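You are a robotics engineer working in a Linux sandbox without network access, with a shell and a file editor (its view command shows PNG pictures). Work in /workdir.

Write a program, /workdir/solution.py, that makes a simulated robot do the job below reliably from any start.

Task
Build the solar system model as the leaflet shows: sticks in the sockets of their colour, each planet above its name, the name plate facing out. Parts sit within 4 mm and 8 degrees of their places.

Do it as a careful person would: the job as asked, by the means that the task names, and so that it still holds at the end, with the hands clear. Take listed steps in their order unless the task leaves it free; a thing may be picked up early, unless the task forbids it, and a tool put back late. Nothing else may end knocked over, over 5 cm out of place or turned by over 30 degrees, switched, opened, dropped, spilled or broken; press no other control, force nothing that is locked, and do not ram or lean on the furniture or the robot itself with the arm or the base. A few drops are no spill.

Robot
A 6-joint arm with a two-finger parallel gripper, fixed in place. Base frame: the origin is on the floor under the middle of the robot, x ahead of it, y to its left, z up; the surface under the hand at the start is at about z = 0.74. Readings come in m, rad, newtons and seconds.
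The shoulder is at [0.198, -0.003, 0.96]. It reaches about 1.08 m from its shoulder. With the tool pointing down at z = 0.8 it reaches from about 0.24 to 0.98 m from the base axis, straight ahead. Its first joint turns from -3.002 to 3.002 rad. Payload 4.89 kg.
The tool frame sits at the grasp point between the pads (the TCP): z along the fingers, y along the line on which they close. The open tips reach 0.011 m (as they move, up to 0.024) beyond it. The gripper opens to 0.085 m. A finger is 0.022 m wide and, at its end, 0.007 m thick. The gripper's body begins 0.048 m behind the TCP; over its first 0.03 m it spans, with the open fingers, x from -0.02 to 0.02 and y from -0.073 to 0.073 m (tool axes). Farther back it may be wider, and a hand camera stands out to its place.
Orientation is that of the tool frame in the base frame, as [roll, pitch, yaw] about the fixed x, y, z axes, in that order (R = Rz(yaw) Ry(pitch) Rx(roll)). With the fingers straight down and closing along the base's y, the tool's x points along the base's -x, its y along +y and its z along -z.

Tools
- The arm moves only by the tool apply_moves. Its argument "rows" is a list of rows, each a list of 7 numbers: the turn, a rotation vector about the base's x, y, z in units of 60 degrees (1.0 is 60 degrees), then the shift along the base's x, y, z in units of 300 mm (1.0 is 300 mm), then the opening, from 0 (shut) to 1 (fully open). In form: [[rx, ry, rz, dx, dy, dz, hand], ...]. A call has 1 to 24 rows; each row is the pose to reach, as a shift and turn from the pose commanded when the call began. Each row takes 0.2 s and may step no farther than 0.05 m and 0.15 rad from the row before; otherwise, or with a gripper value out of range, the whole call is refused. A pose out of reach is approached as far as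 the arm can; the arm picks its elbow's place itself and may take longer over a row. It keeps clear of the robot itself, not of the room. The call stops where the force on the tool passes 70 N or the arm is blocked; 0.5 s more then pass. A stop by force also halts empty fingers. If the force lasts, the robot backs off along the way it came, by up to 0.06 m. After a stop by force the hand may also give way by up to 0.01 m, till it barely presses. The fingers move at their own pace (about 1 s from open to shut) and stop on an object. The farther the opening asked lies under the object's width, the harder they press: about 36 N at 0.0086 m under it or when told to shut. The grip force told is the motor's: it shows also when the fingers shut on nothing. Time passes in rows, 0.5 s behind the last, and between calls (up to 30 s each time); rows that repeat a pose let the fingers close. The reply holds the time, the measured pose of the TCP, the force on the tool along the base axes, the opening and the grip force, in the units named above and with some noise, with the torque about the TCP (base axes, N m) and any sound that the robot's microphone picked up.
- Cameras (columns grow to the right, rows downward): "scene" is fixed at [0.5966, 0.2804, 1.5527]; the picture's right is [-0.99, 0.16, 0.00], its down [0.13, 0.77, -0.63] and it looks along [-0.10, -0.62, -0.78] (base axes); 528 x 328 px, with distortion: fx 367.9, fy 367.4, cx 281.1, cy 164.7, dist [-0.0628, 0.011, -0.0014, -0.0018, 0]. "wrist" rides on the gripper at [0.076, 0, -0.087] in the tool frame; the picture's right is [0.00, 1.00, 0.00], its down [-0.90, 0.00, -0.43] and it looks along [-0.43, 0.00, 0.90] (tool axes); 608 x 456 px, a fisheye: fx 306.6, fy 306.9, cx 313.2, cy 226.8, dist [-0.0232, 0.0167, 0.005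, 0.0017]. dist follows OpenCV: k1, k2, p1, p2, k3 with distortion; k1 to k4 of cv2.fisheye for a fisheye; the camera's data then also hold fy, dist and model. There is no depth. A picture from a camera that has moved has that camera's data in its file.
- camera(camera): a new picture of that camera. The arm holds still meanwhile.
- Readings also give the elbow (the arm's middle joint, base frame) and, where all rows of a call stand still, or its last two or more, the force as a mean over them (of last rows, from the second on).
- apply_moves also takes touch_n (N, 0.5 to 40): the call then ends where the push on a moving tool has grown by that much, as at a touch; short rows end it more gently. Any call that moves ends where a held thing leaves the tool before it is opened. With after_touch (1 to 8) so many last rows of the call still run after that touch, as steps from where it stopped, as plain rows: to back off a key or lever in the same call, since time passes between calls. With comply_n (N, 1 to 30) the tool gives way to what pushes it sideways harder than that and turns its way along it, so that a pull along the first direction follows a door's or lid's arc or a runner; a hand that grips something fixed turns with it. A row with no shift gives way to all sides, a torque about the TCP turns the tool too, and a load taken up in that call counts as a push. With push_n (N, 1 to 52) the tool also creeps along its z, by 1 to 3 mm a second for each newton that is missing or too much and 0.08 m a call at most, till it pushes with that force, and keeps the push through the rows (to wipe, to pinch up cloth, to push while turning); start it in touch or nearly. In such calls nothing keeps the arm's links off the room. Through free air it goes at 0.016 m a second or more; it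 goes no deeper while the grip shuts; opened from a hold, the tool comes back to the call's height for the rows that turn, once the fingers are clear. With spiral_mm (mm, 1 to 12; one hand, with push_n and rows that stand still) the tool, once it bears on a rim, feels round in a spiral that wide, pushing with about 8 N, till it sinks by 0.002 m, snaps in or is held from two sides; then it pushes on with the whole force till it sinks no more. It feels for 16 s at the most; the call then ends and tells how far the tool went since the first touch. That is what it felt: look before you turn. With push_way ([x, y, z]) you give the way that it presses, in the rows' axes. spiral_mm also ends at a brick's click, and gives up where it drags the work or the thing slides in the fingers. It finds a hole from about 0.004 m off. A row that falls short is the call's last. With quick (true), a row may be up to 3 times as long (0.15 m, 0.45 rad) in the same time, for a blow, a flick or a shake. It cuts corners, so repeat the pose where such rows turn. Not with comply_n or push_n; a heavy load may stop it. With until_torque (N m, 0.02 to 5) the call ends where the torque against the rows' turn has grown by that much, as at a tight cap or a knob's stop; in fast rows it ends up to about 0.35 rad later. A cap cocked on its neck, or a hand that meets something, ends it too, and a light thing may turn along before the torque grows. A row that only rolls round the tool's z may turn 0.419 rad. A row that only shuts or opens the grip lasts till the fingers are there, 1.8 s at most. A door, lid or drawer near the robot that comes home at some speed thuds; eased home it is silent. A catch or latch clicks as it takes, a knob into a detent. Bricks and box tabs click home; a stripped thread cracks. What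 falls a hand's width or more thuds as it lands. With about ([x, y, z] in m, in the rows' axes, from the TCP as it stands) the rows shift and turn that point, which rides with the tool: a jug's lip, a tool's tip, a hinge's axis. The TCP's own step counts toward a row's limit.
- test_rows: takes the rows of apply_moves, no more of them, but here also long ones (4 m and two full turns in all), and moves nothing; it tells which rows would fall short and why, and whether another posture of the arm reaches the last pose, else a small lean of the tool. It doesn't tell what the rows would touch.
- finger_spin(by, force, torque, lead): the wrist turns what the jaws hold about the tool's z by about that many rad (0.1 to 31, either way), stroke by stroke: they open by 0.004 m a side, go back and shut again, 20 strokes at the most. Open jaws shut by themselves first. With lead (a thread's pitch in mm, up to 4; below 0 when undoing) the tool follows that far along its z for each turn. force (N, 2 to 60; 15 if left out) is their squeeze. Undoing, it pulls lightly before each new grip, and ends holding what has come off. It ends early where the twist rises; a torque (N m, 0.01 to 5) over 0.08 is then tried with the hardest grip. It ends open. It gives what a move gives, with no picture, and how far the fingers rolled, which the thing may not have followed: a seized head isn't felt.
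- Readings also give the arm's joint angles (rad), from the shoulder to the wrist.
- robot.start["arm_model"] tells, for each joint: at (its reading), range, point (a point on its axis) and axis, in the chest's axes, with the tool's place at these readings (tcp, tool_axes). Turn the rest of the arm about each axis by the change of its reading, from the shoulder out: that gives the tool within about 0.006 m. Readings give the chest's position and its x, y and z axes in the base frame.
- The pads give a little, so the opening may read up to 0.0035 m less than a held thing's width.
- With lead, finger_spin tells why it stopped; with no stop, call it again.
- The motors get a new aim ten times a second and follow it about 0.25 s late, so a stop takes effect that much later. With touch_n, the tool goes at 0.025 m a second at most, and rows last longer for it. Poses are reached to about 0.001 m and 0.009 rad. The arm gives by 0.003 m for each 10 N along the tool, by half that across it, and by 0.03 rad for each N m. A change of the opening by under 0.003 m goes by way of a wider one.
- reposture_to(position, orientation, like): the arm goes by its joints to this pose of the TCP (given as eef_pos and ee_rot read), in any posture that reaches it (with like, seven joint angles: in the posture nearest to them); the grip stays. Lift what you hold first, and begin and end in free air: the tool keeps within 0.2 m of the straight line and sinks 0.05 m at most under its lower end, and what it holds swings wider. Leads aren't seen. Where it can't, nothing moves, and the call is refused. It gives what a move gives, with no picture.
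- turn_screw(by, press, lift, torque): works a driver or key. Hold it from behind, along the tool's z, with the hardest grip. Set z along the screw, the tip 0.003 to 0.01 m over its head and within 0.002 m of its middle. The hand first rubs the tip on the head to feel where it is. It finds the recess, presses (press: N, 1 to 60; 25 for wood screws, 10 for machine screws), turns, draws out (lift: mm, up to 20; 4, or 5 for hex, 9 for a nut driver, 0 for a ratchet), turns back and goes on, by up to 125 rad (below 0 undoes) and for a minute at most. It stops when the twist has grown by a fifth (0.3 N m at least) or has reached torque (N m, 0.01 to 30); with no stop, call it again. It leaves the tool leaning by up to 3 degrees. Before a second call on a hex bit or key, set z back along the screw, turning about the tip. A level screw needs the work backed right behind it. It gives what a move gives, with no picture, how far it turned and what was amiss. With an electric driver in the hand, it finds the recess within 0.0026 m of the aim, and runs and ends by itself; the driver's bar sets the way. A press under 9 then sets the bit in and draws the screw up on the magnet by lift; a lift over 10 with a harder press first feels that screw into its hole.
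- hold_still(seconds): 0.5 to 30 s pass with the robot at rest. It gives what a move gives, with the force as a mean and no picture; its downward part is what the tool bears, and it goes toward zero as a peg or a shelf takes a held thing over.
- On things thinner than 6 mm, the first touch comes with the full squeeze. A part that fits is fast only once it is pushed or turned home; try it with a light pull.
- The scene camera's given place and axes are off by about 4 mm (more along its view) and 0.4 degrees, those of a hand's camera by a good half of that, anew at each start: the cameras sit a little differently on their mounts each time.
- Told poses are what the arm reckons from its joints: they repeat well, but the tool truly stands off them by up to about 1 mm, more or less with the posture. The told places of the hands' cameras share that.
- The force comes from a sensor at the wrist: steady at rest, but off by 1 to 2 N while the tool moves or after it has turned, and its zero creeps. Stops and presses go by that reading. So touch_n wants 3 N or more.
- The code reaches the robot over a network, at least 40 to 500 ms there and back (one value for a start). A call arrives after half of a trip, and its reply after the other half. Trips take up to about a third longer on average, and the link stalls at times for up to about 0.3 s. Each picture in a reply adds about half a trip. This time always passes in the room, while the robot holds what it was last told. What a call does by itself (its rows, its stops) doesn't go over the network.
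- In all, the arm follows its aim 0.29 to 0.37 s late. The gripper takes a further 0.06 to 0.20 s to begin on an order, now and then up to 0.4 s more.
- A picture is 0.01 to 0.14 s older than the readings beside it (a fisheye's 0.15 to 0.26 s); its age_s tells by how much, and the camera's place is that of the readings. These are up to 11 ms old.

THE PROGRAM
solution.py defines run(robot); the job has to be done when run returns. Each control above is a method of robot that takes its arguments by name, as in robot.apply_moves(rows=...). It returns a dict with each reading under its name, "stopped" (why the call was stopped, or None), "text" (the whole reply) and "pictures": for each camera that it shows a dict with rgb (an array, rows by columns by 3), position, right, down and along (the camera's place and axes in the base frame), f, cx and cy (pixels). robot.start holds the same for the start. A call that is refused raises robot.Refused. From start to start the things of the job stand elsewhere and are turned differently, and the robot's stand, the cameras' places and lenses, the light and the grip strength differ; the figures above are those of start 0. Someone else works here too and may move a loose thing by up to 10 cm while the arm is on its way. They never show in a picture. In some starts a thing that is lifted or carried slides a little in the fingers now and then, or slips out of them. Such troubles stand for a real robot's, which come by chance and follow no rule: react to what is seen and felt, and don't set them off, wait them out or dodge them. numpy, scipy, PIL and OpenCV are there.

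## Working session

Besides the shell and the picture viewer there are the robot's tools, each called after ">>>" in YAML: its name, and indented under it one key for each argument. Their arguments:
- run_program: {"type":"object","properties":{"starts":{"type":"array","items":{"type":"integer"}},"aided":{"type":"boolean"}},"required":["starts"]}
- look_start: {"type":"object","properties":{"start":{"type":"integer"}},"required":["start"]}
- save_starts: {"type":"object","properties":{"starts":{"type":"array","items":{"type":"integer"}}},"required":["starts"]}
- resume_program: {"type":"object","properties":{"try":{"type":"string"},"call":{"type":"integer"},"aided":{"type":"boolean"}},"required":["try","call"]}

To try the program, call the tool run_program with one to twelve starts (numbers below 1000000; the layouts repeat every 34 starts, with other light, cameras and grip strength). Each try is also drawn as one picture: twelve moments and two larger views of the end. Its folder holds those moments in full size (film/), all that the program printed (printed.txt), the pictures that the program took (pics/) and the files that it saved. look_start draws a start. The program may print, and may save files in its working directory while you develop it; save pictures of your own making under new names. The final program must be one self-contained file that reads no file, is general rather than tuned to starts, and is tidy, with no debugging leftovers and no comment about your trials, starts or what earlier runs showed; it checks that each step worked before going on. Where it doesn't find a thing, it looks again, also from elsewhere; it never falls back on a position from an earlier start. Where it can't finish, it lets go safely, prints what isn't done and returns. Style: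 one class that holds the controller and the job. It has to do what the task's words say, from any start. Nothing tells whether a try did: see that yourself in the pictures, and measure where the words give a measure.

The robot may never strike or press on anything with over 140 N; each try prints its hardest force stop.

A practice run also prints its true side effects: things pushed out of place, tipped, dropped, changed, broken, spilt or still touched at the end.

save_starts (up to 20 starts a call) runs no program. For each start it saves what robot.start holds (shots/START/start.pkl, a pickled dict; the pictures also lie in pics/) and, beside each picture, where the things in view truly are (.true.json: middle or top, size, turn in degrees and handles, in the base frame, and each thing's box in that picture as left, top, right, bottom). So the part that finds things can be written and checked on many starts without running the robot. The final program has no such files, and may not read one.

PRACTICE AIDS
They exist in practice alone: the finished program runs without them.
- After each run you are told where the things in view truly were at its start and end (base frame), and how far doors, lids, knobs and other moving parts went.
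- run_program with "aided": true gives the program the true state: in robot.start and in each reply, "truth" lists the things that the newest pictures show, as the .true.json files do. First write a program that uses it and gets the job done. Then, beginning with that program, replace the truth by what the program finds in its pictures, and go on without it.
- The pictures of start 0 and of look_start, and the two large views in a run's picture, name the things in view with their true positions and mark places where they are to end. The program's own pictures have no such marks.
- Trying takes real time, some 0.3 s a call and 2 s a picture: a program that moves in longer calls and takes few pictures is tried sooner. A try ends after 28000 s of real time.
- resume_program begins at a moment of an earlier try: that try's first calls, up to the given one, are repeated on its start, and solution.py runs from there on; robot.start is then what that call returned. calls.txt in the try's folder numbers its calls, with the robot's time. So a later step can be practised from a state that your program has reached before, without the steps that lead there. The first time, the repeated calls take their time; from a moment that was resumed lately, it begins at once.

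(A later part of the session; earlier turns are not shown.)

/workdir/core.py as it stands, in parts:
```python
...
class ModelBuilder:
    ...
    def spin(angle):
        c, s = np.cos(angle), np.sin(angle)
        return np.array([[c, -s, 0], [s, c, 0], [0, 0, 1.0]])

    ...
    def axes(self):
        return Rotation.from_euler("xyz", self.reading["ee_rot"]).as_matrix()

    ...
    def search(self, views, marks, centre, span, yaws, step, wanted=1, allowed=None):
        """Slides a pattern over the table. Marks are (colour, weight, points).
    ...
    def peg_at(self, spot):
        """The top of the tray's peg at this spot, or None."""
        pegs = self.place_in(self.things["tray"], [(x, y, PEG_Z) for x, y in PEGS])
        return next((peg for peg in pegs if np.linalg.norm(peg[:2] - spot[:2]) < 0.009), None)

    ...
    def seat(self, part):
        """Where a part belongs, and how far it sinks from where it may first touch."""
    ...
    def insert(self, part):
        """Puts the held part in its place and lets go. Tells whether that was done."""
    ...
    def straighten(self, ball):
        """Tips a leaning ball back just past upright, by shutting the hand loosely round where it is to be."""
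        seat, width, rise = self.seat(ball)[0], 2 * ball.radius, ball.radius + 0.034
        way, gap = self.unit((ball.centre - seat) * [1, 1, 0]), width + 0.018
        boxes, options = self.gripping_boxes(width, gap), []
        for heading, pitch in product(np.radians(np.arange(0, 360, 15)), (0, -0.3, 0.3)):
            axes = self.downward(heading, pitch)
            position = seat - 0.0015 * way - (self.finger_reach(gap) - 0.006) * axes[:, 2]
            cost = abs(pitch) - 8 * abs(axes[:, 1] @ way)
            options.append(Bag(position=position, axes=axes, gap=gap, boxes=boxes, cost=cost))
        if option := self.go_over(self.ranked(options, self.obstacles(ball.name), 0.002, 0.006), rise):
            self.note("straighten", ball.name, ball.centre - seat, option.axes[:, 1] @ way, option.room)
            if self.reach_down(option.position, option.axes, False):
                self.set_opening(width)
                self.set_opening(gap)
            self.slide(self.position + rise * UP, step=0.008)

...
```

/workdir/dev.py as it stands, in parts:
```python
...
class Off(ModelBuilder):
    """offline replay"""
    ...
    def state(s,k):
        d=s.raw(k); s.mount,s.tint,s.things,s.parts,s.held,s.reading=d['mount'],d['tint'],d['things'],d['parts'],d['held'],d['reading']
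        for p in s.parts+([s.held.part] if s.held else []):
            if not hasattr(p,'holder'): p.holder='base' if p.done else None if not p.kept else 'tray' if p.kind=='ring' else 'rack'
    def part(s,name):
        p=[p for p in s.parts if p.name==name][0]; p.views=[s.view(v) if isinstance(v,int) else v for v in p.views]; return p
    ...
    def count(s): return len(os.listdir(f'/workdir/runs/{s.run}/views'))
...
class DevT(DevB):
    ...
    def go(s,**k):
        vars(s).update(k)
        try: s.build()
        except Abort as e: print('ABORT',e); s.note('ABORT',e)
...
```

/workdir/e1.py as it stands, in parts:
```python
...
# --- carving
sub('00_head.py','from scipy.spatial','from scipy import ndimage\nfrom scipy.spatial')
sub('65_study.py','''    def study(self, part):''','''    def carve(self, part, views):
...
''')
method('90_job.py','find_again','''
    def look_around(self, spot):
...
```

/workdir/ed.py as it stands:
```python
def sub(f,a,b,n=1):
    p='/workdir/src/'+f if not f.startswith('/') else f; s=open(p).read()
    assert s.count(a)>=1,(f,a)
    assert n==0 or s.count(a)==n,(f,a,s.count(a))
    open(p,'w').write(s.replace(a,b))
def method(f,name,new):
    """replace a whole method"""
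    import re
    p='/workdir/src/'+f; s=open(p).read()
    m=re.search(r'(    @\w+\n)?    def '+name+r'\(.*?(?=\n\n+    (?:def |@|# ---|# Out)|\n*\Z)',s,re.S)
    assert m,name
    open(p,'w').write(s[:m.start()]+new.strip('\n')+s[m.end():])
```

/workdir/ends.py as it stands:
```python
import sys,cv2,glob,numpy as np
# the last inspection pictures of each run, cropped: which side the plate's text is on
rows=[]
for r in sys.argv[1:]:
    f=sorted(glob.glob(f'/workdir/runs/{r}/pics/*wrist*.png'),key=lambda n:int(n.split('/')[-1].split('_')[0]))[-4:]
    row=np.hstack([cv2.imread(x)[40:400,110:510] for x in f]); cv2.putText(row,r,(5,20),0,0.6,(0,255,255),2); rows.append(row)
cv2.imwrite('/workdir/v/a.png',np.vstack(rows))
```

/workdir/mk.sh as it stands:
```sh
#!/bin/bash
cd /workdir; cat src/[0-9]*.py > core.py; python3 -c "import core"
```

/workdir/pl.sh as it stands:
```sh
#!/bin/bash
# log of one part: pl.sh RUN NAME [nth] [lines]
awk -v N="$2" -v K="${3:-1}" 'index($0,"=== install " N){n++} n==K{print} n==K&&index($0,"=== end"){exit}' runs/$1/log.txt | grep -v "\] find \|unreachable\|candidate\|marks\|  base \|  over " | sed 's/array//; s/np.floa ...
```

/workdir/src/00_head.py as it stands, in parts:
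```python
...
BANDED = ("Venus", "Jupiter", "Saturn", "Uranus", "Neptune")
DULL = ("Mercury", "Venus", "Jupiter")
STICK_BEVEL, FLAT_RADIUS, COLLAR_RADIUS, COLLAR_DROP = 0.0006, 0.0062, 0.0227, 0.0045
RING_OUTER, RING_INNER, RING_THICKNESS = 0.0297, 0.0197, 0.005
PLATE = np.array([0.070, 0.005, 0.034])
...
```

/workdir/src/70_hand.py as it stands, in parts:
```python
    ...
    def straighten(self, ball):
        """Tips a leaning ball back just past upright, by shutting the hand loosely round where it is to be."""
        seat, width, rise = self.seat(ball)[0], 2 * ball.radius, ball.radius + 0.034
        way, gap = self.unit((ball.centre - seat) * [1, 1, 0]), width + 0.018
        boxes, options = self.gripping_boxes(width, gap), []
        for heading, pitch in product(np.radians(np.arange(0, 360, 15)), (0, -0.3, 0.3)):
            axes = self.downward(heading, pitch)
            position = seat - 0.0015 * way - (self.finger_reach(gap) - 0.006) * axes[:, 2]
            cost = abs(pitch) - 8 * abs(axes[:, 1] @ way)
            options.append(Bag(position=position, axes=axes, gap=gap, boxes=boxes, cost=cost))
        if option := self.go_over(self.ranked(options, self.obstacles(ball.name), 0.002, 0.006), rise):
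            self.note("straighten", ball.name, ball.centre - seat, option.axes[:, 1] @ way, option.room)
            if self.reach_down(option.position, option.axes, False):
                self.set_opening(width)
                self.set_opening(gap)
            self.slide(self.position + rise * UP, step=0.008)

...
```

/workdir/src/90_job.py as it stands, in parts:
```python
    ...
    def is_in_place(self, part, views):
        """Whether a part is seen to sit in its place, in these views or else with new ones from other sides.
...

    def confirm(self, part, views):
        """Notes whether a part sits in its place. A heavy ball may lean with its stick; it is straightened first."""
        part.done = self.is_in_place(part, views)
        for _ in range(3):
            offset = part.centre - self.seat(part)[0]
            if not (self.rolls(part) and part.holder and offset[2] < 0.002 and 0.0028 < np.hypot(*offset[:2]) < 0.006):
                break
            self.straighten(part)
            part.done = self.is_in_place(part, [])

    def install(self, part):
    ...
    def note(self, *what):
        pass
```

>>> resume_program:
  try: "031_start3"
  call: 204

```text
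start 3: the program ran to its end; ended at 1019 s after 97 calls; force stops 0; side effects: none; picture: runs/032_start3/film.png
truly, at the start (base frame, m): starry model base middle [0.519, -0.203, 0.759], turned -138.0 degrees; red stick middle [0.654, -0.005, 0.773], turned -133.0 degrees; grey planet middle [0.368, -0.46, 0.758], turned 75.0 degrees; yellow stick middle [0.728, -0.007, 0.783], turned -133.0 degrees; cream planet middle [0.263, -0.199, 0.753], turned 35.0 degrees; yellow stick middle [0.722, 0.067, 0.783], turned -133.0 degrees; blue planet middle [0.295, -0.303, 0.762], turned -35.0 degrees; red stick middle [0.659, -0.079, 0.773], turned -133.0 degrees; red planet middle [0.135, -0.476, 0.751], turned -4.0 degrees; green stick middle [0.762, 0.03, 0.793], turned -133.0 degrees; brown planet middle [0.367, -0.347, 0.771], turned -54.0 degrees; planet ring middle [0.206, -0.341, 0.758], turned -135.0 degrees; green stick middle [0.619, -0.042, 0.793], turned -133.0 degrees; yellow planet middle [0.419, -0.415, 0.766], turned 44.0 degrees; blue stick middle [0.688, 0.031, 0.803], turned -133.0 degrees; teal planet middle [0.13, -0.38, 0.765], turned 151.0 degrees
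truly, at the end (base frame, m): starry model base middle [0.519, -0.203, 0.759], turned -138.0 degrees; red stick middle [0.653, -0.005, 0.773], turned -133.0 degrees; grey planet middle [0.368, -0.46, 0.758], turned 75.0 degrees; yellow stick middle [0.728, -0.006, 0.783], turned -133.0 degrees; cream planet middle [0.263, -0.199, 0.753], turned 35.0 degrees; yellow stick middle [0.722, 0.068, 0.783], turned -133.0 degrees; blue planet middle [0.295, -0.303, 0.762], turned -35.0 degrees; red stick middle [0.659, -0.079, 0.773], turned -133.0 degrees; red planet middle [0.135, -0.476, 0.751], turned -4.0 degrees; green stick middle [0.55, -0.287, 0.803], turned -133.0 degrees; brown planet middle [0.551, -0.286, 0.859], turned -53.0 degrees; planet ring middle [0.206, -0.341, 0.758], turned -135.0 degrees; green stick middle [0.619, -0.042, 0.793], turned -133.0 degrees; yellow planet middle [0.419, -0.415, 0.766], turned 44.0 degrees; blue stick middle [0.688, 0.031, 0.803], turned -133.0 degrees; teal planet middle [0.13, -0.38, 0.765], turned 151.0 degrees
before 852 [ 3.1  3.1 -0.4] 0.7 stick [ 0.8  0.5 -0. ] [0.006 0.006] 0.68
after 884 [ 2.4  1.2 -0.3] 0.74 stick [ 1.   0.1 -0. ] [0.009 0.001] 0.83
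after 919 [ 2.2  1.7 -0.2] 0.64 stick [ 1.1  0.3 -0. ] [0.009 0.005] 0.71
after 954 [ 1.9  1.7 -0.3] 0.67 stick [ 1.   0.3 -0. ] [0.008 0.005] 0.83
after 985 [ 1.8  1.8 -0.5] 0.71 stick [ 0.8  0.5 -0. ] [0.007 0.005] 0.78
after 1016 [ 1.8  1.3 -0.6] 0.71 stick [ 1.   0.1 -0. ] [0.008 0.005] 0.78
Not done: red stick of Mars, red stick of Mercury, yellow stick of Earth, yellow stick of Venus, green stick of Saturn, blue stick of Neptune, blue stick of Uranus, Mars, Mercury, Earth, Venus, Saturn, Neptune, Uranus, ring, white stick of Sun, Sun, name plate
```

```bash
cd /workdir; cat runs/032_start3/log.txt | grep -v "find\|cand" | cut -c1-150 | head -20; sed -i 's/seat - 0.0015 \* way/seat - 0.0027 * way/' src/70_hand.py; ./mk.sh
```

```text
[859s v2] straighten Jupiter [ 0.0031  0.0031 -0.0004] 1.0000 0.0159
[863s v2]   at grip [0.0002 0.0001 0.0008] [0.2, 0.3, 0.3]
[889s v5] straighten Jupiter [ 0.0024  0.0012 -0.0003] -0.9982 0.0161
[893s v5]   at grip [ 0.0002 -0.0001 -0.0004] [0.3, 0.0, -0.1]
[924s v8] straighten Jupiter [ 0.0022  0.0017 -0.0002] -0.9908 0.0161
[929s v8]   at grip [-0.0003 -0.0003 -0.    ] [0.3, -0.2, 0.4]
[960s v11] straighten Jupiter [ 0.0019  0.0017 -0.0003] 0.9985 0.0159
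[964s v11]   at grip [ 0.0004  0.0001 -0.0007] [0.1, -0.2, 0.2]
[991s v14] straighten Jupiter [ 0.0018  0.0018 -0.0005] 1.0000 0.0159
[995s v14]   at grip [-0.0001  0.     -0.0004] [0.4, -0.1, 0.4]
```

>>> resume_program:
  try: "031_start3"
  call: 204

```text
start 3: the program ran to its end; ended at 1010 s after 95 calls; force stops 0; side effects: none; picture: runs/033_start3/film.png
truly, at the start (base frame, m): starry model base middle [0.519, -0.203, 0.759], turned -138.0 degrees; red stick middle [0.654, -0.005, 0.773], turned -133.0 degrees; grey planet middle [0.368, -0.46, 0.758], turned 75.0 degrees; yellow stick middle [0.728, -0.007, 0.783], turned -133.0 degrees; cream planet middle [0.263, -0.199, 0.753], turned 35.0 degrees; yellow stick middle [0.722, 0.067, 0.783], turned -133.0 degrees; blue planet middle [0.295, -0.303, 0.762], turned -35.0 degrees; red stick middle [0.659, -0.079, 0.773], turned -133.0 degrees; red planet middle [0.135, -0.476, 0.751], turned -4.0 degrees; green stick middle [0.762, 0.03, 0.793], turned -133.0 degrees; brown planet middle [0.367, -0.347, 0.771], turned -54.0 degrees; planet ring middle [0.206, -0.341, 0.758], turned -135.0 degrees; green stick middle [0.619, -0.042, 0.793], turned -133.0 degrees; yellow planet middle [0.419, -0.415, 0.766], turned 44.0 degrees; blue stick middle [0.688, 0.031, 0.803], turned -133.0 degrees; teal planet middle [0.13, -0.38, 0.765], turned 151.0 degrees
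truly, at the end (base frame, m): starry model base middle [0.519, -0.203, 0.759], turned -138.0 degrees; red stick middle [0.653, -0.005, 0.773], turned -133.0 degrees; grey planet middle [0.368, -0.46, 0.758], turned 75.0 degrees; yellow stick middle [0.728, -0.006, 0.783], turned -133.0 degrees; cream planet middle [0.263, -0.199, 0.753], turned 35.0 degrees; yellow stick middle [0.722, 0.068, 0.783], turned -133.0 degrees; blue planet middle [0.295, -0.303, 0.762], turned -35.0 degrees; red stick middle [0.659, -0.079, 0.773], turned -133.0 degrees; red planet middle [0.135, -0.476, 0.751], turned -4.0 degrees; green stick middle [0.55, -0.287, 0.803], turned -134.0 degrees; brown planet middle [0.55, -0.287, 0.859], turned -53.0 degrees; planet ring middle [0.206, -0.341, 0.758], turned -135.0 degrees; green stick middle [0.619, -0.042, 0.793], turned -133.0 degrees; yellow planet middle [0.419, -0.415, 0.766], turned 44.0 degrees; blue stick middle [0.688, 0.031, 0.803], turned -133.0 degrees; teal planet middle [0.13, -0.38, 0.765], turned 151.0 degrees
before 852 [ 3.1  3.1 -0.4] 0.69 stick [ 0.9  0.6 -0. ] [0.007 0.005] 0.64
after 884 [ 1.5  1.4 -0.5] 0.71 stick [ 0.7  0.3 -0. ] [0.003 0.004] 0.82
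after 915 [ 1.3  1.1 -0.3] 0.65 stick [ 0.7  0.3 -0. ] [0.006 0.004] 0.72
after 946 [-0.7 -2.2 -0.1] 0.71 stick [-0. -1. -0.] [-0.005 -0.01 ] 0.74
after 977 [ 1.1  1.4 -0.3] 0.73 stick [ 0.6  0.3 -0. ] [0.006 0.004] 0.78
after 1008 [ 1.3  0.6 -0.3] 0.7 stick [ 0.8  0.1 -0. ] [0.007 0.   ] 0.66
Not done: red stick of Mars, red stick of Mercury, yellow stick of Earth, yellow stick of Venus, green stick of Saturn, blue stick of Neptune, blue stick of Uranus, Mars, Mercury, Earth, Venus, Saturn, Neptune, Uranus, ring, white stick of Sun, Sun, name plate
```

```bash
cd /workdir; sed -i 's/seat - 0.0027 \* way/seat - 0.0025 * way/; s/width + 0.018$/width + 0.02/' src/70_hand.py; ./mk.sh; grep -n "width + 0.02$" core.py; cat > t1.py <<'E'
from dev import *
o=Off('029_start203'); o.state(o.count()-1); o.quiet=True
o.go_over=lambda options,rise: (setattr(o,'opt',next(iter(options),None)),None)[1]
for name in ('Jupiter','Sun','Neptune','Uranus','Mercury','Earth'):
    j=[p for p in o.parts if p.name==name][0]; out=[]
    for a in range(0,360,30):
        way=o.spin(o.things['base'][2]+np.radians(a))[:,0]; j.centre=o.seat(j)[0]+0.004*way
        o.straighten(j); out.append('-' if o.opt is None else f'{abs(o.opt.axes[:,1]@way):.2f}/{1000*o.opt.room:.0f}')
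    j.centre=o.seat(j)[0]; print(name,*out)
E
python3 t1.py
```

```text
1829:        way, gap = self.unit((ball.centre - seat) * [1, 1, 0]), width + 0.02
Jupiter 1.00/5 1.00/12 0.94/5 0.98/12 1.00/17 1.00/8 1.00/8 1.00/13 0.94/8 0.98/14 1.00/17 1.00/5
Sun 1.00/19 1.00/19 1.00/19 1.00/19 1.00/19 1.00/19 1.00/19 1.00/19 1.00/19 1.00/19 1.00/20 1.00/20
Neptune 1.00/9 1.00/9 1.00/10 1.00/10 1.00/10 1.00/11 1.00/11 1.00/11 1.00/11 1.00/10 1.00/10 1.00/10
Uranus 1.00/11 1.00/11 1.00/10 1.00/10 1.00/11 1.00/11 1.00/11 1.00/11 1.00/11 1.00/11 1.00/11 1.00/10
Mercury - - - - - - - - - - - -
Earth 0.90/8 1.00/8 0.82/8 0.43/8 0.08/8 0.57/9 0.90/9 1.00/9 0.82/9 0.43/10 0.33/3 0.76/3
```

```bash
cd /workdir; cat > e2.py <<'E'
from ed import *
method('90_job.py','confirm','''    def confirm(self, part, views):
        """Notes whether a part sits in its place. A heavy ball may lean with its stick; it is straightened first."""
        part.done = self.is_in_place(part, views)
        for _ in range(3 if part.name in HEAVY else 0):
            offset = part.centre - self.seat(part)[0]
            if not (part.holder and offset[2] < 0.002 and 0.0028 < np.hypot(*offset[:2]) < 0.006):
                break
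            self.straighten(part)
            part.done = self.is_in_place(part, [])
''')
sub('00_head.py','DULL = ("Mercury", "Venus", "Jupiter")\n','DULL = ("Mercury", "Venus", "Jupiter")\nHEAVY = ("Jupiter", "Sun")\n')
E
python3 e2.py && ./mk.sh; cat > solution.py <<'E'
import sys; sys.path.insert(0,'/workdir')
from dev import *
class X(DevT):
    forced=False
    def inspect(s):
        super().inspect()
        j=[p for p in s.parts if p.name=='Jupiter'][0]
        if not s.forced and j.done:
            s.forced=True; s.straighten(j); s.note('=== end forced'); super().inspect()
def run(robot):
    X(robot).go(cap=3000, partcap=1200, stop=False)
E
```

```text
(no output)
```

>>> run_program:
  starts: [235,209,211,217]

```text
start 235: the program ran to its end; ended at 922 s after 574 calls; force stops 0; side effects: none; picture: runs/034_start235/film.png
truly, at the start (base frame, m): starry model base middle [0.51, -0.289, 0.759], turned -131.0 degrees; grey planet middle [0.092, -0.437, 0.75], turned -84.0 degrees; yellow stick middle [0.735, -0.093, 0.783], turned -131.0 degrees; cream planet middle [0.3, -0.644, 0.761], turned 152.0 degrees; yellow stick middle [0.727, -0.02, 0.783], turned -131.0 degrees; blue planet middle [0.18, -0.353, 0.754], turned 35.0 degrees; red planet middle [0.346, -0.412, 0.759], turned 101.0 degrees; green stick middle [0.768, -0.056, 0.793], turned -131.0 degrees; brown planet middle [0.277, -0.36, 0.771], turned -149.0 degrees; planet ring middle [0.217, -0.412, 0.758], turned -136.0 degrees; green stick middle [0.628, -0.132, 0.793], turned -131.0 degrees; yellow planet middle [0.433, -0.641, 0.758], turned 154.0 degrees; blue stick middle [0.694, -0.057, 0.803], turned -131.0 degrees; teal planet middle [0.267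, -0.257, 0.757], turned 143.0 degrees; blue stick middle [0.702, -0.131, 0.803], turned -131.0 degrees; purple planet middle [0.214, -0.673, 0.756], turned 58.0 degrees
truly, at the end (base frame, m): starry model base middle [0.51, -0.289, 0.759], turned -131.0 degrees; grey planet middle [0.487, -0.24, 0.806], turned -133.0 degrees; cream planet middle [0.491, -0.347, 0.829], turned 152.0 degrees; yellow stick middle [0.573, -0.258, 0.793], turned -131.0 degrees; blue planet middle [0.574, -0.258, 0.83], turned 35.0 degrees; red planet middle [0.435, -0.264, 0.807], turned 116.0 degrees; brown planet middle [0.551, -0.368, 0.859], turned -150.0 degrees; planet ring middle [0.542, -0.195, 0.853], turned -106.0 degrees; green stick middle [0.542, -0.195, 0.803], turned -131.0 degrees; yellow planet middle [0.542, -0.195, 0.854], turned 157.0 degrees; blue stick middle [0.621, -0.326, 0.813], turned -131.0 degrees; teal planet middle [0.414, -0.336, 0.873], turned 143.0 degrees; blue stick middle [0.414, -0.337, 0.813], turned -146.0 degrees; purple planet middle [0.621, -0.326, 0.872], turned 57.0 degrees; white post middle [0.511, -0.289, 0.823], turned -131.0 degrees; sun ball middle [0.51, -0.288, 0.899], turned -135.0 degrees
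The model is complete.

start 209: the program ran to its end; ended at 1029 s after 641 calls; force stops 0; side effects: none; picture: runs/034_start209/film.png
truly, at the start (base frame, m): starry model base middle [0.408, 0.173, 0.759], turned -91.0 degrees; red stick middle [0.423, 0.405, 0.773], turned -89.0 degrees; grey planet middle [0.503, -0.303, 0.75], turned -177.0 degrees; yellow stick middle [0.477, 0.456, 0.783], turned -89.0 degrees; cream planet middle [0.498, -0.179, 0.761], turned -175.0 degrees; yellow stick middle [0.421, 0.505, 0.783], turned -89.0 degrees; blue planet middle [0.408, -0.027, 0.762], turned 39.0 degrees; red stick middle [0.479, 0.356, 0.773], turned -89.0 degrees; red planet middle [0.568, -0.176, 0.759], turned 31.0 degrees; green stick middle [0.476, 0.506, 0.793], turned -89.0 degrees; brown planet middle [0.532, -0.319, 0.763], turned -85.0 degrees; planet ring middle [0.337, -0.145, 0.758], turned -90.0 degrees; green stick middle [0.424, 0.355, 0.793], turned -89.0 degrees; yellow planet middle [0.551, -0.104, 0.766], turned -23.0 degrees; blue stick middle [0.422, 0.455, 0.803], turned -89.0 degrees; teal planet middle [0.516, -0.03, 0.765], turned -108.0 degrees
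truly, at the end (base frame, m): starry model base middle [0.408, 0.173, 0.759], turned -91.0 degrees; grey planet middle [0.359, 0.194, 0.806], turned -173.0 degrees; cream planet middle [0.432, 0.115, 0.829], turned -176.0 degrees; yellow stick middle [0.436, 0.237, 0.793], turned -89.0 degrees; blue planet middle [0.435, 0.237, 0.83], turned 40.0 degrees; red planet middle [0.334, 0.143, 0.807], turned 30.0 degrees; green stick middle [0.491, 0.137, 0.803], turned -89.0 degrees; brown planet middle [0.491, 0.136, 0.859], turned -80.0 degrees; planet ring middle [0.371, 0.264, 0.853], turned -90.0 degrees; green stick middle [0.371, 0.264, 0.803], turned -88.0 degrees; yellow planet middle [0.371, 0.264, 0.854], turned -26.0 degrees; blue stick middle [0.517, 0.217, 0.813], turned -88.0 degrees; teal planet middle [0.367, 0.073, 0.873], turned -107.0 degrees; blue stick middle [0.366, 0.073, 0.813], turned -104.0 degrees; purple planet middle [0.517, 0.216, 0.872], turned -166.0 degrees; white post middle [0.408, 0.173, 0.823], turned -89.0 degrees
The model is complete.

start 211: the program ran to its end; ended at 1250 s after 707 calls; force stops 0; side effects: none; picture: runs/034_start211/film.png
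truly, at the start (base frame, m): starry model base middle [0.469, 0.161, 0.759], turned -88.0 degrees; red stick middle [0.44, 0.41, 0.773], turned -82.0 degrees; grey planet middle [0.459, -0.076, 0.758], turned -173.0 degrees; yellow stick middle [0.488, 0.467, 0.783], turned -82.0 degrees; cream planet middle [0.308, -0.242, 0.761], turned 125.0 degrees; yellow stick middle [0.427, 0.509, 0.783], turned -82.0 degrees; blue planet middle [0.273, 0.153, 0.754], turned -118.0 degrees; red stick middle [0.502, 0.368, 0.773], turned -82.0 degrees; red planet middle [0.348, -0.012, 0.751], turned 160.0 degrees; green stick middle [0.482, 0.516, 0.793], turned -82.0 degrees; brown planet middle [0.578, -0.314, 0.763], turned 85.0 degrees; planet ring middle [0.337, -0.145, 0.758], turned -90.0 degrees; green stick middle [0.447, 0.36, 0.793], turned -82.0 degrees; yellow planet middle [0.593, -0.056, 0.766], turned -136.0 degrees; blue stick middle [0.434, 0.46, 0.803], turned -82.0 degrees; teal planet middle [0.45, -0.156, 0.765], turned 89.0 degrees
truly, at the end (base frame, m): starry model base middle [0.469, 0.161, 0.759], turned -88.0 degrees; grey planet middle [0.419, 0.18, 0.806], turned 142.0 degrees; yellow stick middle [0.495, 0.105, 0.793], turned -82.0 degrees; cream planet middle [0.495, 0.105, 0.829], turned 126.0 degrees; yellow stick middle [0.494, 0.227, 0.793], turned -83.0 degrees; blue planet middle [0.493, 0.227, 0.83], turned -119.0 degrees; red planet middle [0.396, 0.129, 0.807], turned 161.0 degrees; green stick middle [0.554, 0.129, 0.803], turned -83.0 degrees; brown planet middle [0.554, 0.128, 0.859], turned 84.0 degrees; planet ring middle [0.429, 0.252, 0.853], turned 15.0 degrees; green stick middle [0.429, 0.251, 0.803], turned -82.0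 degrees; yellow planet middle [0.429, 0.251, 0.854], turned -135.0 degrees; blue stick middle [0.576, 0.209, 0.813], turned -82.0 degrees; teal planet middle [0.431, 0.06, 0.873], turned 89.0 degrees; blue stick middle [0.431, 0.06, 0.813], turned -97.0 degrees; purple planet middle [0.576, 0.21, 0.872], turned -139.0 degrees
The model is complete.

start 217: the program ran to its end; ended at 1042 s after 654 calls; force stops 0; side effects: none; picture: runs/034_start217/film.png
truly, at the start (base frame, m): starry model base middle [0.58, -0.297, 0.759], turned -135.0 degrees; red stick middle [0.718, -0.084, 0.773], turned -129.0 degrees; grey planet middle [0.306, -0.647, 0.75], turned -118.0 degrees; yellow stick middle [0.792, -0.08, 0.783], turned -129.0 degrees; cream planet middle [0.276, -0.525, 0.761], turned -44.0 degrees; yellow stick middle [0.781, -0.006, 0.783], turned -129.0 degrees; blue planet middle [0.391, -0.429, 0.762], turned -25.0 degrees; red stick middle [0.73, -0.157, 0.773], turned -129.0 degrees; red planet middle [0.449, -0.517, 0.759], turned 168.0 degrees; green stick middle [0.824, -0.041, 0.793], turned -129.0 degrees; brown planet middle [0.491, -0.613, 0.763], turned -49.0 degrees; planet ring middle [0.277, -0.412, 0.758], turned -135.0 degrees; green stick middle [0.687, -0.123, 0.793], turned -129.0 degrees; yellow planet middle [0.561, -0.525, 0.758], turned 134.0 degrees; blue stick middle [0.749, -0.045, 0.803], turned -129.0 degrees; teal planet middle [0.485, -0.484, 0.765], turned 39.0 degrees
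truly, at the end (base frame, m): starry model base middle [0.58, -0.297, 0.759], turned -135.0 degrees; grey planet middle [0.559, -0.248, 0.806], turned -118.0 degrees; yellow stick middle [0.556, -0.354, 0.793], turned -134.0 degrees; cream planet middle [0.557, -0.355, 0.829], turned -30.0 degrees; yellow stick middle [0.644, -0.27, 0.793], turned -130.0 degrees; blue planet middle [0.644, -0.27, 0.83], turned -24.0 degrees; red planet middle [0.506, -0.267, 0.807], turned 168.0 degrees; green stick middle [0.614, -0.38, 0.803], turned -129.0 degrees; brown planet middle [0.614, -0.379, 0.859], turned -52.0 degrees; planet ring middle [0.618, -0.205, 0.853], turned -136.0 degrees; green stick middle [0.618, -0.205, 0.803], turned -130.0 degrees; yellow planet middle [0.618, -0.206, 0.854], turned 131.0 degrees; blue stick middle [0.688, -0.342, 0.813], turned -129.0 degrees; teal planet middle [0.48, -0.338, 0.873], turned 39.0 degrees; blue stick middle [0.48, -0.338, 0.813], turned -144.0 degrees; purple planet middle [0.688, -0.341, 0.872], turned -68.0 degrees
The model is complete.
```

```bash
cd /workdir; R="034_start235 034_start209 034_start211 034_start217"; ./sm.sh $R; for r in $R; do grep "check Jupiter\|straighten" runs/$r/log.txt | cut -c1-100; grep -c unreachable runs/$r/log.txt; done; python3 audit.py $R; python3 ends.py $R; python3 -c "
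import cv2;a=cv2.imread('/workdir/v/a.png');cv2.imwrite('/workdir/v/a.png',cv2.resize(a,None,fx=.7,fy=.7,interpolation=cv2.INTER_AREA))"
```

```text
034_start235 920 s
  Mercury@356 126s ok grips3 down2 touch1 chk1 
  name plate@811 58s ok grips1 down0 touch2 chk1 
034_start209 1026 s
  Mercury@385 185s ok grips4 down3 touch1 chk1 clear
034_start211 1247 s
  Sun@769 364s ok grips4 down3 touch23 chk1 
034_start217 1039 s
  Venus@448 182s ok grips4 down1 touch1 chk1 look clear
  name plate@891 96s ok grips2 down0 touch1 chk1 lost R:stopped in row 1: the held thing left t
[653s v79] check Jupiter [ 0.0011  0.0011 -0.    ] [0. 0. 1.] 0.7500 0.5997
[886s v112] check Jupiter [ 0.0016  0.002  -0.0007] [0. 0. 1.] 0.6744 0.5613
[892s v112] straighten Jupiter [ 0.0016  0.002  -0.0007] 0.9911 0.0125
[920s v116] check Jupiter [ 0.0005  0.0017 -0.0006] [0. 0. 1.] 0.7188 0.5688
0
[720s v84] check Jupiter [-0.0002 -0.0009 -0.0001] [0. 0. 1.] 0.7083 0.5659
[989s v119] check Jupiter [ 0.0004 -0.0019  0.    ] [0. 0. 1.] 0.7843 0.6136
[997s v119] straighten Jupiter [ 0.0004 -0.0019  0.    ] -0.9982 0.0140
[1026s v123] check Jupiter [-0.0002 -0.0017 -0.0003] [0. 0. 1.] 0.7864 0.6088
35
[630s v73] check Jupiter [ 0.0011  0.0001 -0.0002] [0. 0. 1.] 0.7708 0.6298
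[1210s v123] check Jupiter [ 0.001  -0.0018 -0.0005] [0. 0. 1.] 0.7941 0.5927
[1217s v123] straighten Jupiter [ 0.001  -0.0018 -0.0005] -1.0000 0.0092
[1247s v127] check Jupiter [ 0.001  -0.0015 -0.0005] [0. 0. 1.] 0.7282 0.6087
0
[707s v96] check Jupiter [-0.0002  0.0011 -0.0002] [0. 0. 1.] 0.5833 0.5903
[1004s v138] check Jupiter [ 0.0001  0.002  -0.0002] [0. 0. 1.] 0.8304 0.6334
[1010s v138] straighten Jupiter [ 0.0001  0.002  -0.0002] 0.9780 0.0087
[1039s v142] check Jupiter [ 0.0002  0.0015 -0.0004] [0. 0. 1.] 0.7679 0.6100
0
034_start235 4 ring [ 0.  -0.4 -0.8] 0.6d sh0.86 | name pl [-0.4 -0.  -0.1] 0.2d sh0.91
034_start209 4 ring [ 0.7 -0.2 -0.8] 0.1d sh0.89 | name pl [-0.5  0.3 -0.6] 0.4d sh0.89
034_start211 4 ring [-0.3  0.5 -0.8] 0.5d sh0.92 | name pl [-0.3 -0.1 -0.3] 0.3d sh0.96
034_start217 4 ring [-0.7 -0.5 -0.6] 0.1d sh0.91 | name pl [-0.4 -0.  -0.5] 0.6d sh0.89
```

View /workdir/v/a.png

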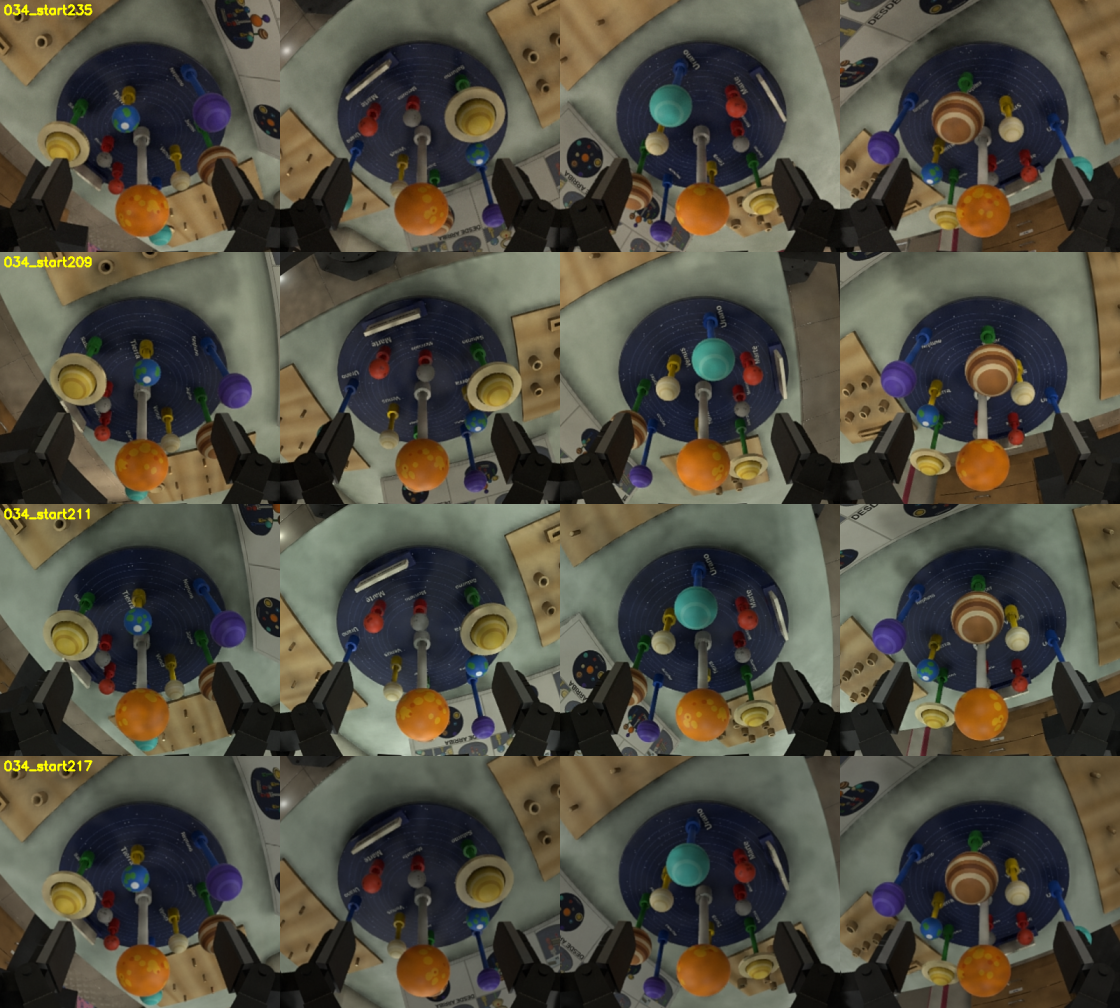

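```bash
cd /workdir; awk '/=== install Sun/{n++} n==1' runs/034_start211/log.txt | grep -v "touch\|push\|over\|base" | cut -c1-160 | head -24; echo; ./pl.sh 034_start217 "name plate" 1 40; echo; ./pl.sh 034_start217 "Venus" 1 60 | grep -v "joint\|shut\|at grip"
```

```text
[769s v89] === install Sun
[774s v90]   refit Sun 1 [ 0.5657 -0.2314  0.7778] [0. 0. 1.] True 1.0000 0.5427
[776s v91]   refit Sun 2 [ 0.5659 -0.2314  0.7771] [0. 0. 1.] True 0.9583 0.5018
[781s v91] grip Sun [ 0.5659 -0.2314  0.7791] (array([0., 0., 0.]), np.float64(0.0)) room 0.0111 gap 0.0680 direct True [ 0.  0. -1.]
[781s v92]   joint [-0.0001 -0.     -0.0001] 0.9427 0.9375 0.5788
[786s v92]   at grip [ 0.0002 -0.0007  0.    ] [0.4, -0.5, 0.5]
[788s v92]   shut 0.0552 [0.6, -0.2, 0.5]
[795s v92] seat Sun [0.4689 0.1606 0.901 ] (array([0., 0., 0.]), np.float64(0.0)) room 0.0212
[795s v93]   held [ 0.0003 -0.0007  0.0002] [ 0.  0. -0.] 0.9375 0.1705 | 1.1080 1.0889
[795s v93]   support [-0.0005 -0.0004  0.    ] [-0.0003 -0.0016  1.    ] 0.7561 0.5201
[872s v93] seat Sun [0.4692 0.1612 0.9012] (array([ 0., -0.,  0.]), np.float64(-1.343092304040283e-13)) room 0.0206
[872s v94]   held [ 0.0002 -0.0001 -0.0003] [0. 0. 0.] 0.8788 0.1707 | 1.0495 1.0594
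[872s v94]   support [0.0002 0.0001 0.    ] [ 0.002  -0.0013  1.    ] 0.8571 0.6519
[952s v94] set down Sun False [ 0.6699 -0.0676  0.7703] (array([0., 0., 0.]), np.float64(0.3490658503988659)) 0.0313 [0. 0. 1.]
[956s v94]   down [ 0.      0.0002 -0.0002] [0.1, -0.1, 0.2] False
[964s v95]     marks 0.1003 [ 0.0606 -0.5162 -0.8543] 0.0000 [-0.638  -0.7504  0.173 ] 0.0000 [0. 0. 1.]
[964s v95]   refit Sun 1 [ 0.6814 -0.0715  0.7672] [0. 0. 1.] False 0.9167 0.3626
[966s v96]     marks 0.2106 [0.7734 0.4746 0.4203] 0.0001 [-0.7837 -0.3653 -0.5023] 0.0000 [0. 0. 1.]
[966s v96]   refit Sun 2 [ 0.6815 -0.0714  0.7668] [-0.829   0.358   0.4297] False 0.9479 0.3095
[972s v97]     marks 0.2462 [-0.7868  0.4199  0.4523] 0.0011 [0.2891 0.2284 0.9297] 0.0000 [0. 0. 1.]
[972s v97]   refit Sun 3 [ 0.6814 -0.0715  0.7668] [-0.9264  0.024   0.3757] False 0.9236 0.3191
[987s v98]     marks 0.3387 [-0.5206 -0.8422  0.1403] 0.0007 [0.2891 0.2284 0.9297] 0.0000 [0. 0. 1.]
[987s v98]   refit Sun 4 [ 0.6814 -0.0715  0.7669] [-0.6779 -0.6012  0.423 ] False 0.9062 0.3281
[997s v99]     marks 0.5360 [ 0.8099 -0.3404  0.4777] 0.0007 [0.2891 0.2284 0.9297] 0.0000 [0. 0. 1.]

[891s v120] === install name plate
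[918s v125] shape name plate 5 [ 0.6915 -0.0294 0.7651] [-0.003 -0.0025 1. ] 0.91 0.62 | [ 0.6915 -0.0293 0.7651] [-0.0027 -0.0026 1. ] 0.93 0.62 | [ 0.6915 -0.0293 0.7651] [ 
[918s v125] ink [0.2283 0.0565 0.1 0.1 ]
[923s v125] grip name plate [ 0.6926 -0.028 0.7954] (([-0.068 , 0.0547, 0. ]), (-2.247550651563689)) room 0.0104 gap 0.0170 direct True [-0.0908 -0.0002 -0.9959]
[923s v126] hover [ 0.6918 -0.0293 0.7651] [ 0.0003 0.0001 -0. ] [-0.0014 -0.0038 1. ] 1.0000 0.7088
[923s v126] joint [ 0.0001 -0. -0.0001] 0.9464 1.0000 0.7137
[927s v126] at grip [-0.0004 -0.0006 0.0001] [-0.1, -0.2, -0.4]
[929s v126] shut 0.0048 [0.3, 0.4, -0.2]
[930s v126] lost name plate [ 0.6924 -0.0285 0.8203]
[931s v126] reply ['stopped in row 1: the held thing left the tool; the commanded pose is now the measured one']
[958s v131] shape name plate 5 [ 0.6933 -0.0296 0.7809] [ 0.0674 -0.0435 0.9968] 0.41 0.21 | [ 0.6926 -0.0303 0.7822] [ 0.0586 -0.1212 0.9909] 0.44 0.20 | [ 0.6917 -0.0289 0.7
[958s v131] ink [0.0513 0.2239 0.1 0.1 ]
[964s v131] grip name plate [ 0.6928 -0.0275 0.7952] (([-0.0683, 0.0543, 0. ]), (-2.2429624935928416)) room 0.0102 gap 0.0170 direct True [-0.0879 -0.0027 -0.9961]
[964s v132] hover [ 0.6919 -0.029 0.7648] [ 0.0002 -0.0001 0. ] [-0.0042 0.0025 1. ] 1.0000 0.6449
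[964s v132] joint [ 0.0001 -0.0001 -0.0001] 0.9395 1.0000 0.6483
[968s v132] at grip [ 0.0001 -0. 0.0004] [0.1, -0.3, 0.1]
[969s v132] shut 0.0048 [-0.1, -0.3, -0.2]
[975s v132] seat name plate [ 0.4996 -0.2131 0.8058] (([-0.0626, 0.0627, 0. ]), (-2.357101883181386)) room 0.0081
[975s v133] held [-0.0004 -0.0001 0.0002] [0.0002 0.0002 0.0005] 0.9211 0.6914 | 1.6125 1.6109
[980s v133] touch [-0. -0.0002 0.0074] [-0.5, -0.2, -0.7]
[982s v133] push [-0. -0.0003 -0.0007] [-1.4, -1.1, 8.0]
[987s v134] check name plate [ 0.0003 0.0005 -0. ] [ 0.006 -0.0083 0.9999] 1.0000 0.6465
[987s v134] === end name plate True real 1013

[448s v58] === install Venus
[453s v59] refit Venus 1 [ 0.2767 -0.5244 0.7611] [0. 0. 1.] True 0.9583 0.4266
[456s v60] refit Venus 2 [ 0.2768 -0.5246 0.7605] [0. 0. 1.] True 0.9158 0.3320
[470s v60] grip Venus [ 0.2768 -0.5246 0.7731] (([0., 0., 0.]), (-0.26179938779914935)) room 0.0044 gap 0.0400 direct True [ 0. 0. -1.]
[470s v61] hover [ 0.2768 -0.5247 0.7605] [ 0. -0.0001 0. ] [0. 0. 1.] 0.9583 0.3265
[476s v62] refit Venus 1 [ 0.2765 -0.5247 0.7611] [0. 0. 1.] True 1.0000 0.5461
[479s v63] refit Venus 2 [ 0.2768 -0.5249 0.7603] [0. 0. 1.] True 0.9479 0.4867
[490s v63] grip Venus [ 0.2768 -0.5249 0.7731] (([0., 0., 0.]), (-0.26179938779914935)) room 0.0045 gap 0.0400 direct True [ 0. 0. -1.]
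[490s v64] hover [ 0.2769 -0.5247 0.7603] [0.0002 0.0002 0. ] [0. 0. 1.] 0.9792 0.3282
[538s v73] refit Venus 1 [ 0.2767 -0.5248 0.7612] [0. 0. 1.] True 1.0000 0.5263
[540s v74] refit Venus 2 [ 0.2769 -0.5248 0.7602] [0. 0. 1.] True 0.9583 0.4792
[540s v74] clear away Sun
[554s v75] refit Sun 1 [ 0.3147 -0.4971 0.7751] [0. 0. 1.] False 0.9375 0.6523
[556s v76] refit Sun 2 [ 0.3147 -0.4971 0.7751] [0. 0. 1.] False 0.8333 0.5522
[560s v77] refit Sun 3 [ 0.315 -0.4972 0.7745] [0. 0. 1.] False 0.8264 0.5867
[570s v78] refit Sun 4 [ 0.315 -0.4972 0.7744] [0. 0. 1.] False 0.8229 0.5691
[573s v79] refit Sun 5 [ 0.315 -0.4972 0.7744] [0. 0. 1.] False 0.8250 0.5236
[577s v79] grip Sun [ 0.315 -0.4972 0.7764] (([0., 0., 0.]), (-2.356194490192345)) room 0.0195 gap 0.0680 direct True [ 0. 0. -1.]
[577s v80] hover [ 0.3148 -0.4971 0.7744] [-0.0002 0.0001 0. ] [0. 0. 1.] 0.8958 0.6162
[589s v80] set down Sun False [ 0.1915 -0.604 0.7696] (([0., 0., 0.]), (-2.443460952792061)) 0.0400 [0. 0. 1.]
[593s v80] down [ 0.0001 -0.0002 -0.0014] [0.2, 0.4, 0.3] False
[599s v81] refit Venus 1 [ 0.2768 -0.5248 0.7611] [0. 0. 1.] True 1.0000 0.7154
[602s v82] refit Venus 2 [ 0.2766 -0.5251 0.76 ] [0. 0. 1.] True 0.9167 0.5694
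[608s v82] grip Venus [ 0.2766 -0.5251 0.7765] (([0., 0., 0.]), (-3.9269908169872414)) room 0.0084 gap 0.0400 direct True [ 0. 0. -1.]
[608s v83] hover [ 0.2766 -0.5248 0.76 ] [0.0001 0.0003 0. ] [0. 0. 1.] 1.0000 0.7339
[620s v83] seat Venus [ 0.5567 -0.3536 0.8455] (([0., 0., 0.]), (-3.665191429188092)) room 0.0095
[620s v84] held [ 0.0002 -0.0005 -0.0001] [ 0. 0. -0.] 0.9677 0.7929 | 1.7606 1.7663
[620s v84] support [-0. 0. 0.] [-0.0048 -0.0019 1. ] 0.8000 0.6815
[626s v84] touch [ 0.0005 -0.0002 -0.001 ] [-0.2, 0.4, 0.9]
[630s v85] check Venus [ 0.0002 -0.0003 0. ] [0. 0. 1.] 0.9583 0.7255
[630s v85] === end Venus True real 703
```

```bash
cd /workdir; ./pl.sh 034_start217 "Venus" 1 22 | tail -18; grep -n "candidate Sun" runs/034_start217/log.txt | cut -c1-120 | head -12; cat > t1.py <<'E'
from dev import *
import re,glob
for f in sorted(glob.glob('runs/02[4-9]_*/log.txt')+glob.glob('runs/034*/log.txt')):
    run=f.split('/')[1]; L=open(f).read()
    for name in ('Sun',):
        m=re.search(r'v(\d+)\]   hover (\[.*?\])[^\n]*\n[^\n]*joint',L[L.find('=== install '+name):]) if '=== install '+name in L else None
        if not m: continue
        o=Off(run); o.state(int(m.group(1))); c=np.array(m.group(2)[1:-1].split(),float); peg=o.peg_at(c)
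        seg=L[L.find('=== install '+name):]; seg=seg[:seg.find('=== end')]
        print(run,name,c,None if peg is None else np.round((c-peg)*1000,1),seg.count('touch '))
E
python3 t1.py
```

```text
[470s v61] hover [ 0.2768 -0.5247 0.7605] [ 0. -0.0001 0. ] [0. 0. 1.] 0.9583 0.3265
[470s v61] joint [ 0. -0.0001 -0.0001] 0.9290 0.9583 0.3256
[472s v61] at grip [-0.0006 -0.0008 0.0408] [0.0, 0.5, 0.1]
[476s v62] refit Venus 1 [ 0.2765 -0.5247 0.7611] [0. 0. 1.] True 1.0000 0.5461
[479s v63] refit Venus 2 [ 0.2768 -0.5249 0.7603] [0. 0. 1.] True 0.9479 0.4867
[490s v63] grip Venus [ 0.2768 -0.5249 0.7731] (([0., 0., 0.]), (-0.26179938779914935)) room 0.0045 gap 0.0400 direct True [ 0. 0. -1.]
[490s v64] hover [ 0.2769 -0.5247 0.7603] [0.0002 0.0002 0. ] [0. 0. 1.] 0.9792 0.3282
[490s v64] joint [ 0.0002 0.0001 -0.0001] 0.9688 0.9792 0.3280
[493s v64] at grip [-0.0002 -0.0002 0.0411] [0.1, 0.1, 0.3]
[538s v73] refit Venus 1 [ 0.2767 -0.5248 0.7612] [0. 0. 1.] True 1.0000 0.5263
[540s v74] refit Venus 2 [ 0.2769 -0.5248 0.7602] [0. 0. 1.] True 0.9583 0.4792
[540s v74] clear away Sun
[554s v75] refit Sun 1 [ 0.3147 -0.4971 0.7751] [0. 0. 1.] False 0.9375 0.6523
[556s v76] refit Sun 2 [ 0.3147 -0.4971 0.7751] [0. 0. 1.] False 0.8333 0.5522
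[560s v77] refit Sun 3 [ 0.315 -0.4972 0.7745] [0. 0. 1.] False 0.8264 0.5867
[570s v78] refit Sun 4 [ 0.315 -0.4972 0.7744] [0. 0. 1.] False 0.8229 0.5691
[573s v79] refit Sun 5 [ 0.315 -0.4972 0.7744] [0. 0. 1.] False 0.8250 0.5236
[577s v79] grip Sun [ 0.315 -0.4972 0.7764] (([0., 0., 0.]), (-2.356194490192345)) room 0.0195 gap 0.0680 direct True [ 0. 0. -1.]
33:[47s v13]    candidate Sun [ 0.3389 -0.4806  0.775 ] 0.8336 1.0000 0.8320 1.6656
34:[47s v13]    candidate Sun [ 0.3254 -0.4902  0.7757] 0.2215 0.4488 0.1270 0.1564
35:[47s v13]    candidate Sun [ 0.3572 -0.4881  0.7756] 0.1511 0.4516 0.1149 0.1201
36:[47s v13]    candidate Sun [ 0.3429 -0.4598  0.7756] 0.1478 0.2906 0.0762 0.0626
220:[528s v72]    candidate Sun [ 0.3147 -0.4968  0.7748] 0.8085 0.9878 0.8298 1.6183
221:[528s v72]    candidate Sun [ 0.3034 -0.5032  0.7756] 0.2151 0.3702 0.1548 0.1369
222:[528s v72]    candidate Sun [ 0.3155 -0.5108  0.7756] 0.1624 0.3417 0.0893 0.0860
223:[528s v72]    candidate Sun [ 0.3268 -0.4846  0.7755] 0.1433 0.3975 0.0438 0.0744
024_start104 Sun [ 0.6075 -0.536   0.7658] None 1
024_start107 Sun [ 0.3356 -0.035   0.7748] None 1
024_start117 Sun [ 0.2956 -0.6377  0.7663] None 1
024_start122 Sun [ 0.5597 -0.0941  0.7783] [ 0.4 -0.1 10.1] 45
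026_start174 Sun [ 0.185  -0.5624  0.7661] None 1
026_start176 Sun [ 0.1963 -0.6474  0.7664] None 1
026_start179 Sun [ 0.4364 -0.5716  0.7737] None 1
026_start181 Sun [ 0.3991 -0.674   0.778 ] [ 0.5  0.2 10.1] 1
026_start184 Sun [ 0.5626 -0.369   0.7667] None 1
026_start188 Sun [ 0.3989 -0.6043  0.7777] [ 1.   0.3 10.4] 1
027_start179 Sun [ 0.4364 -0.5718  0.7738] None 2
027_start181 Sun [ 0.3991 -0.6745  0.7777] [ 0.5 -0.4  9.9] 2
028_start189 Sun [ 0.6331 -0.1722  0.7667] None 1
028_start191 Sun [ 0.4327 -0.6326  0.7664] None 1
028_start192 Sun [ 0.47   -0.536   0.7746] None 1
028_start193 Sun [ 0.4414 -0.4574  0.7739] None 1
028_start195 Sun [ 0.4345 -0.6406  0.779 ] [ 1.  -0.7 10.5] 1
028_start196 Sun [ 0.363  -0.6396  0.778 ] [ 0.4 -0.3  9.9] 1
029_start197 Sun [ 0.4002 -0.4627  0.7787] [ 0.2  0.5 10.5] 1
029_start199 Sun [ 0.4807 -0.505   0.7748] None 1
029_start200 Sun [ 0.3869 -0.4661  0.7758] None 3
029_start201 Sun [ 0.3737 -0.5712  0.7775] [ 0.6  0.3 10.3] 1
029_start202 Sun [ 0.1489 -0.5867  0.767 ] None 1
029_start203 Sun [ 0.3879 -0.6929  0.7674] None 23
034_start209 Sun [ 0.3366 -0.0355  0.7738] None 1
034_start211 Sun [ 0.5656 -0.2315  0.7771] [ 5.5 -5.9  9.1] 23
034_start217 Sun [ 0.1919 -0.6042  0.7666] None 1
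034_start235 Sun [ 0.3735 -0.5711  0.7786] [ 0.5 -0.5 10.6] 1
```

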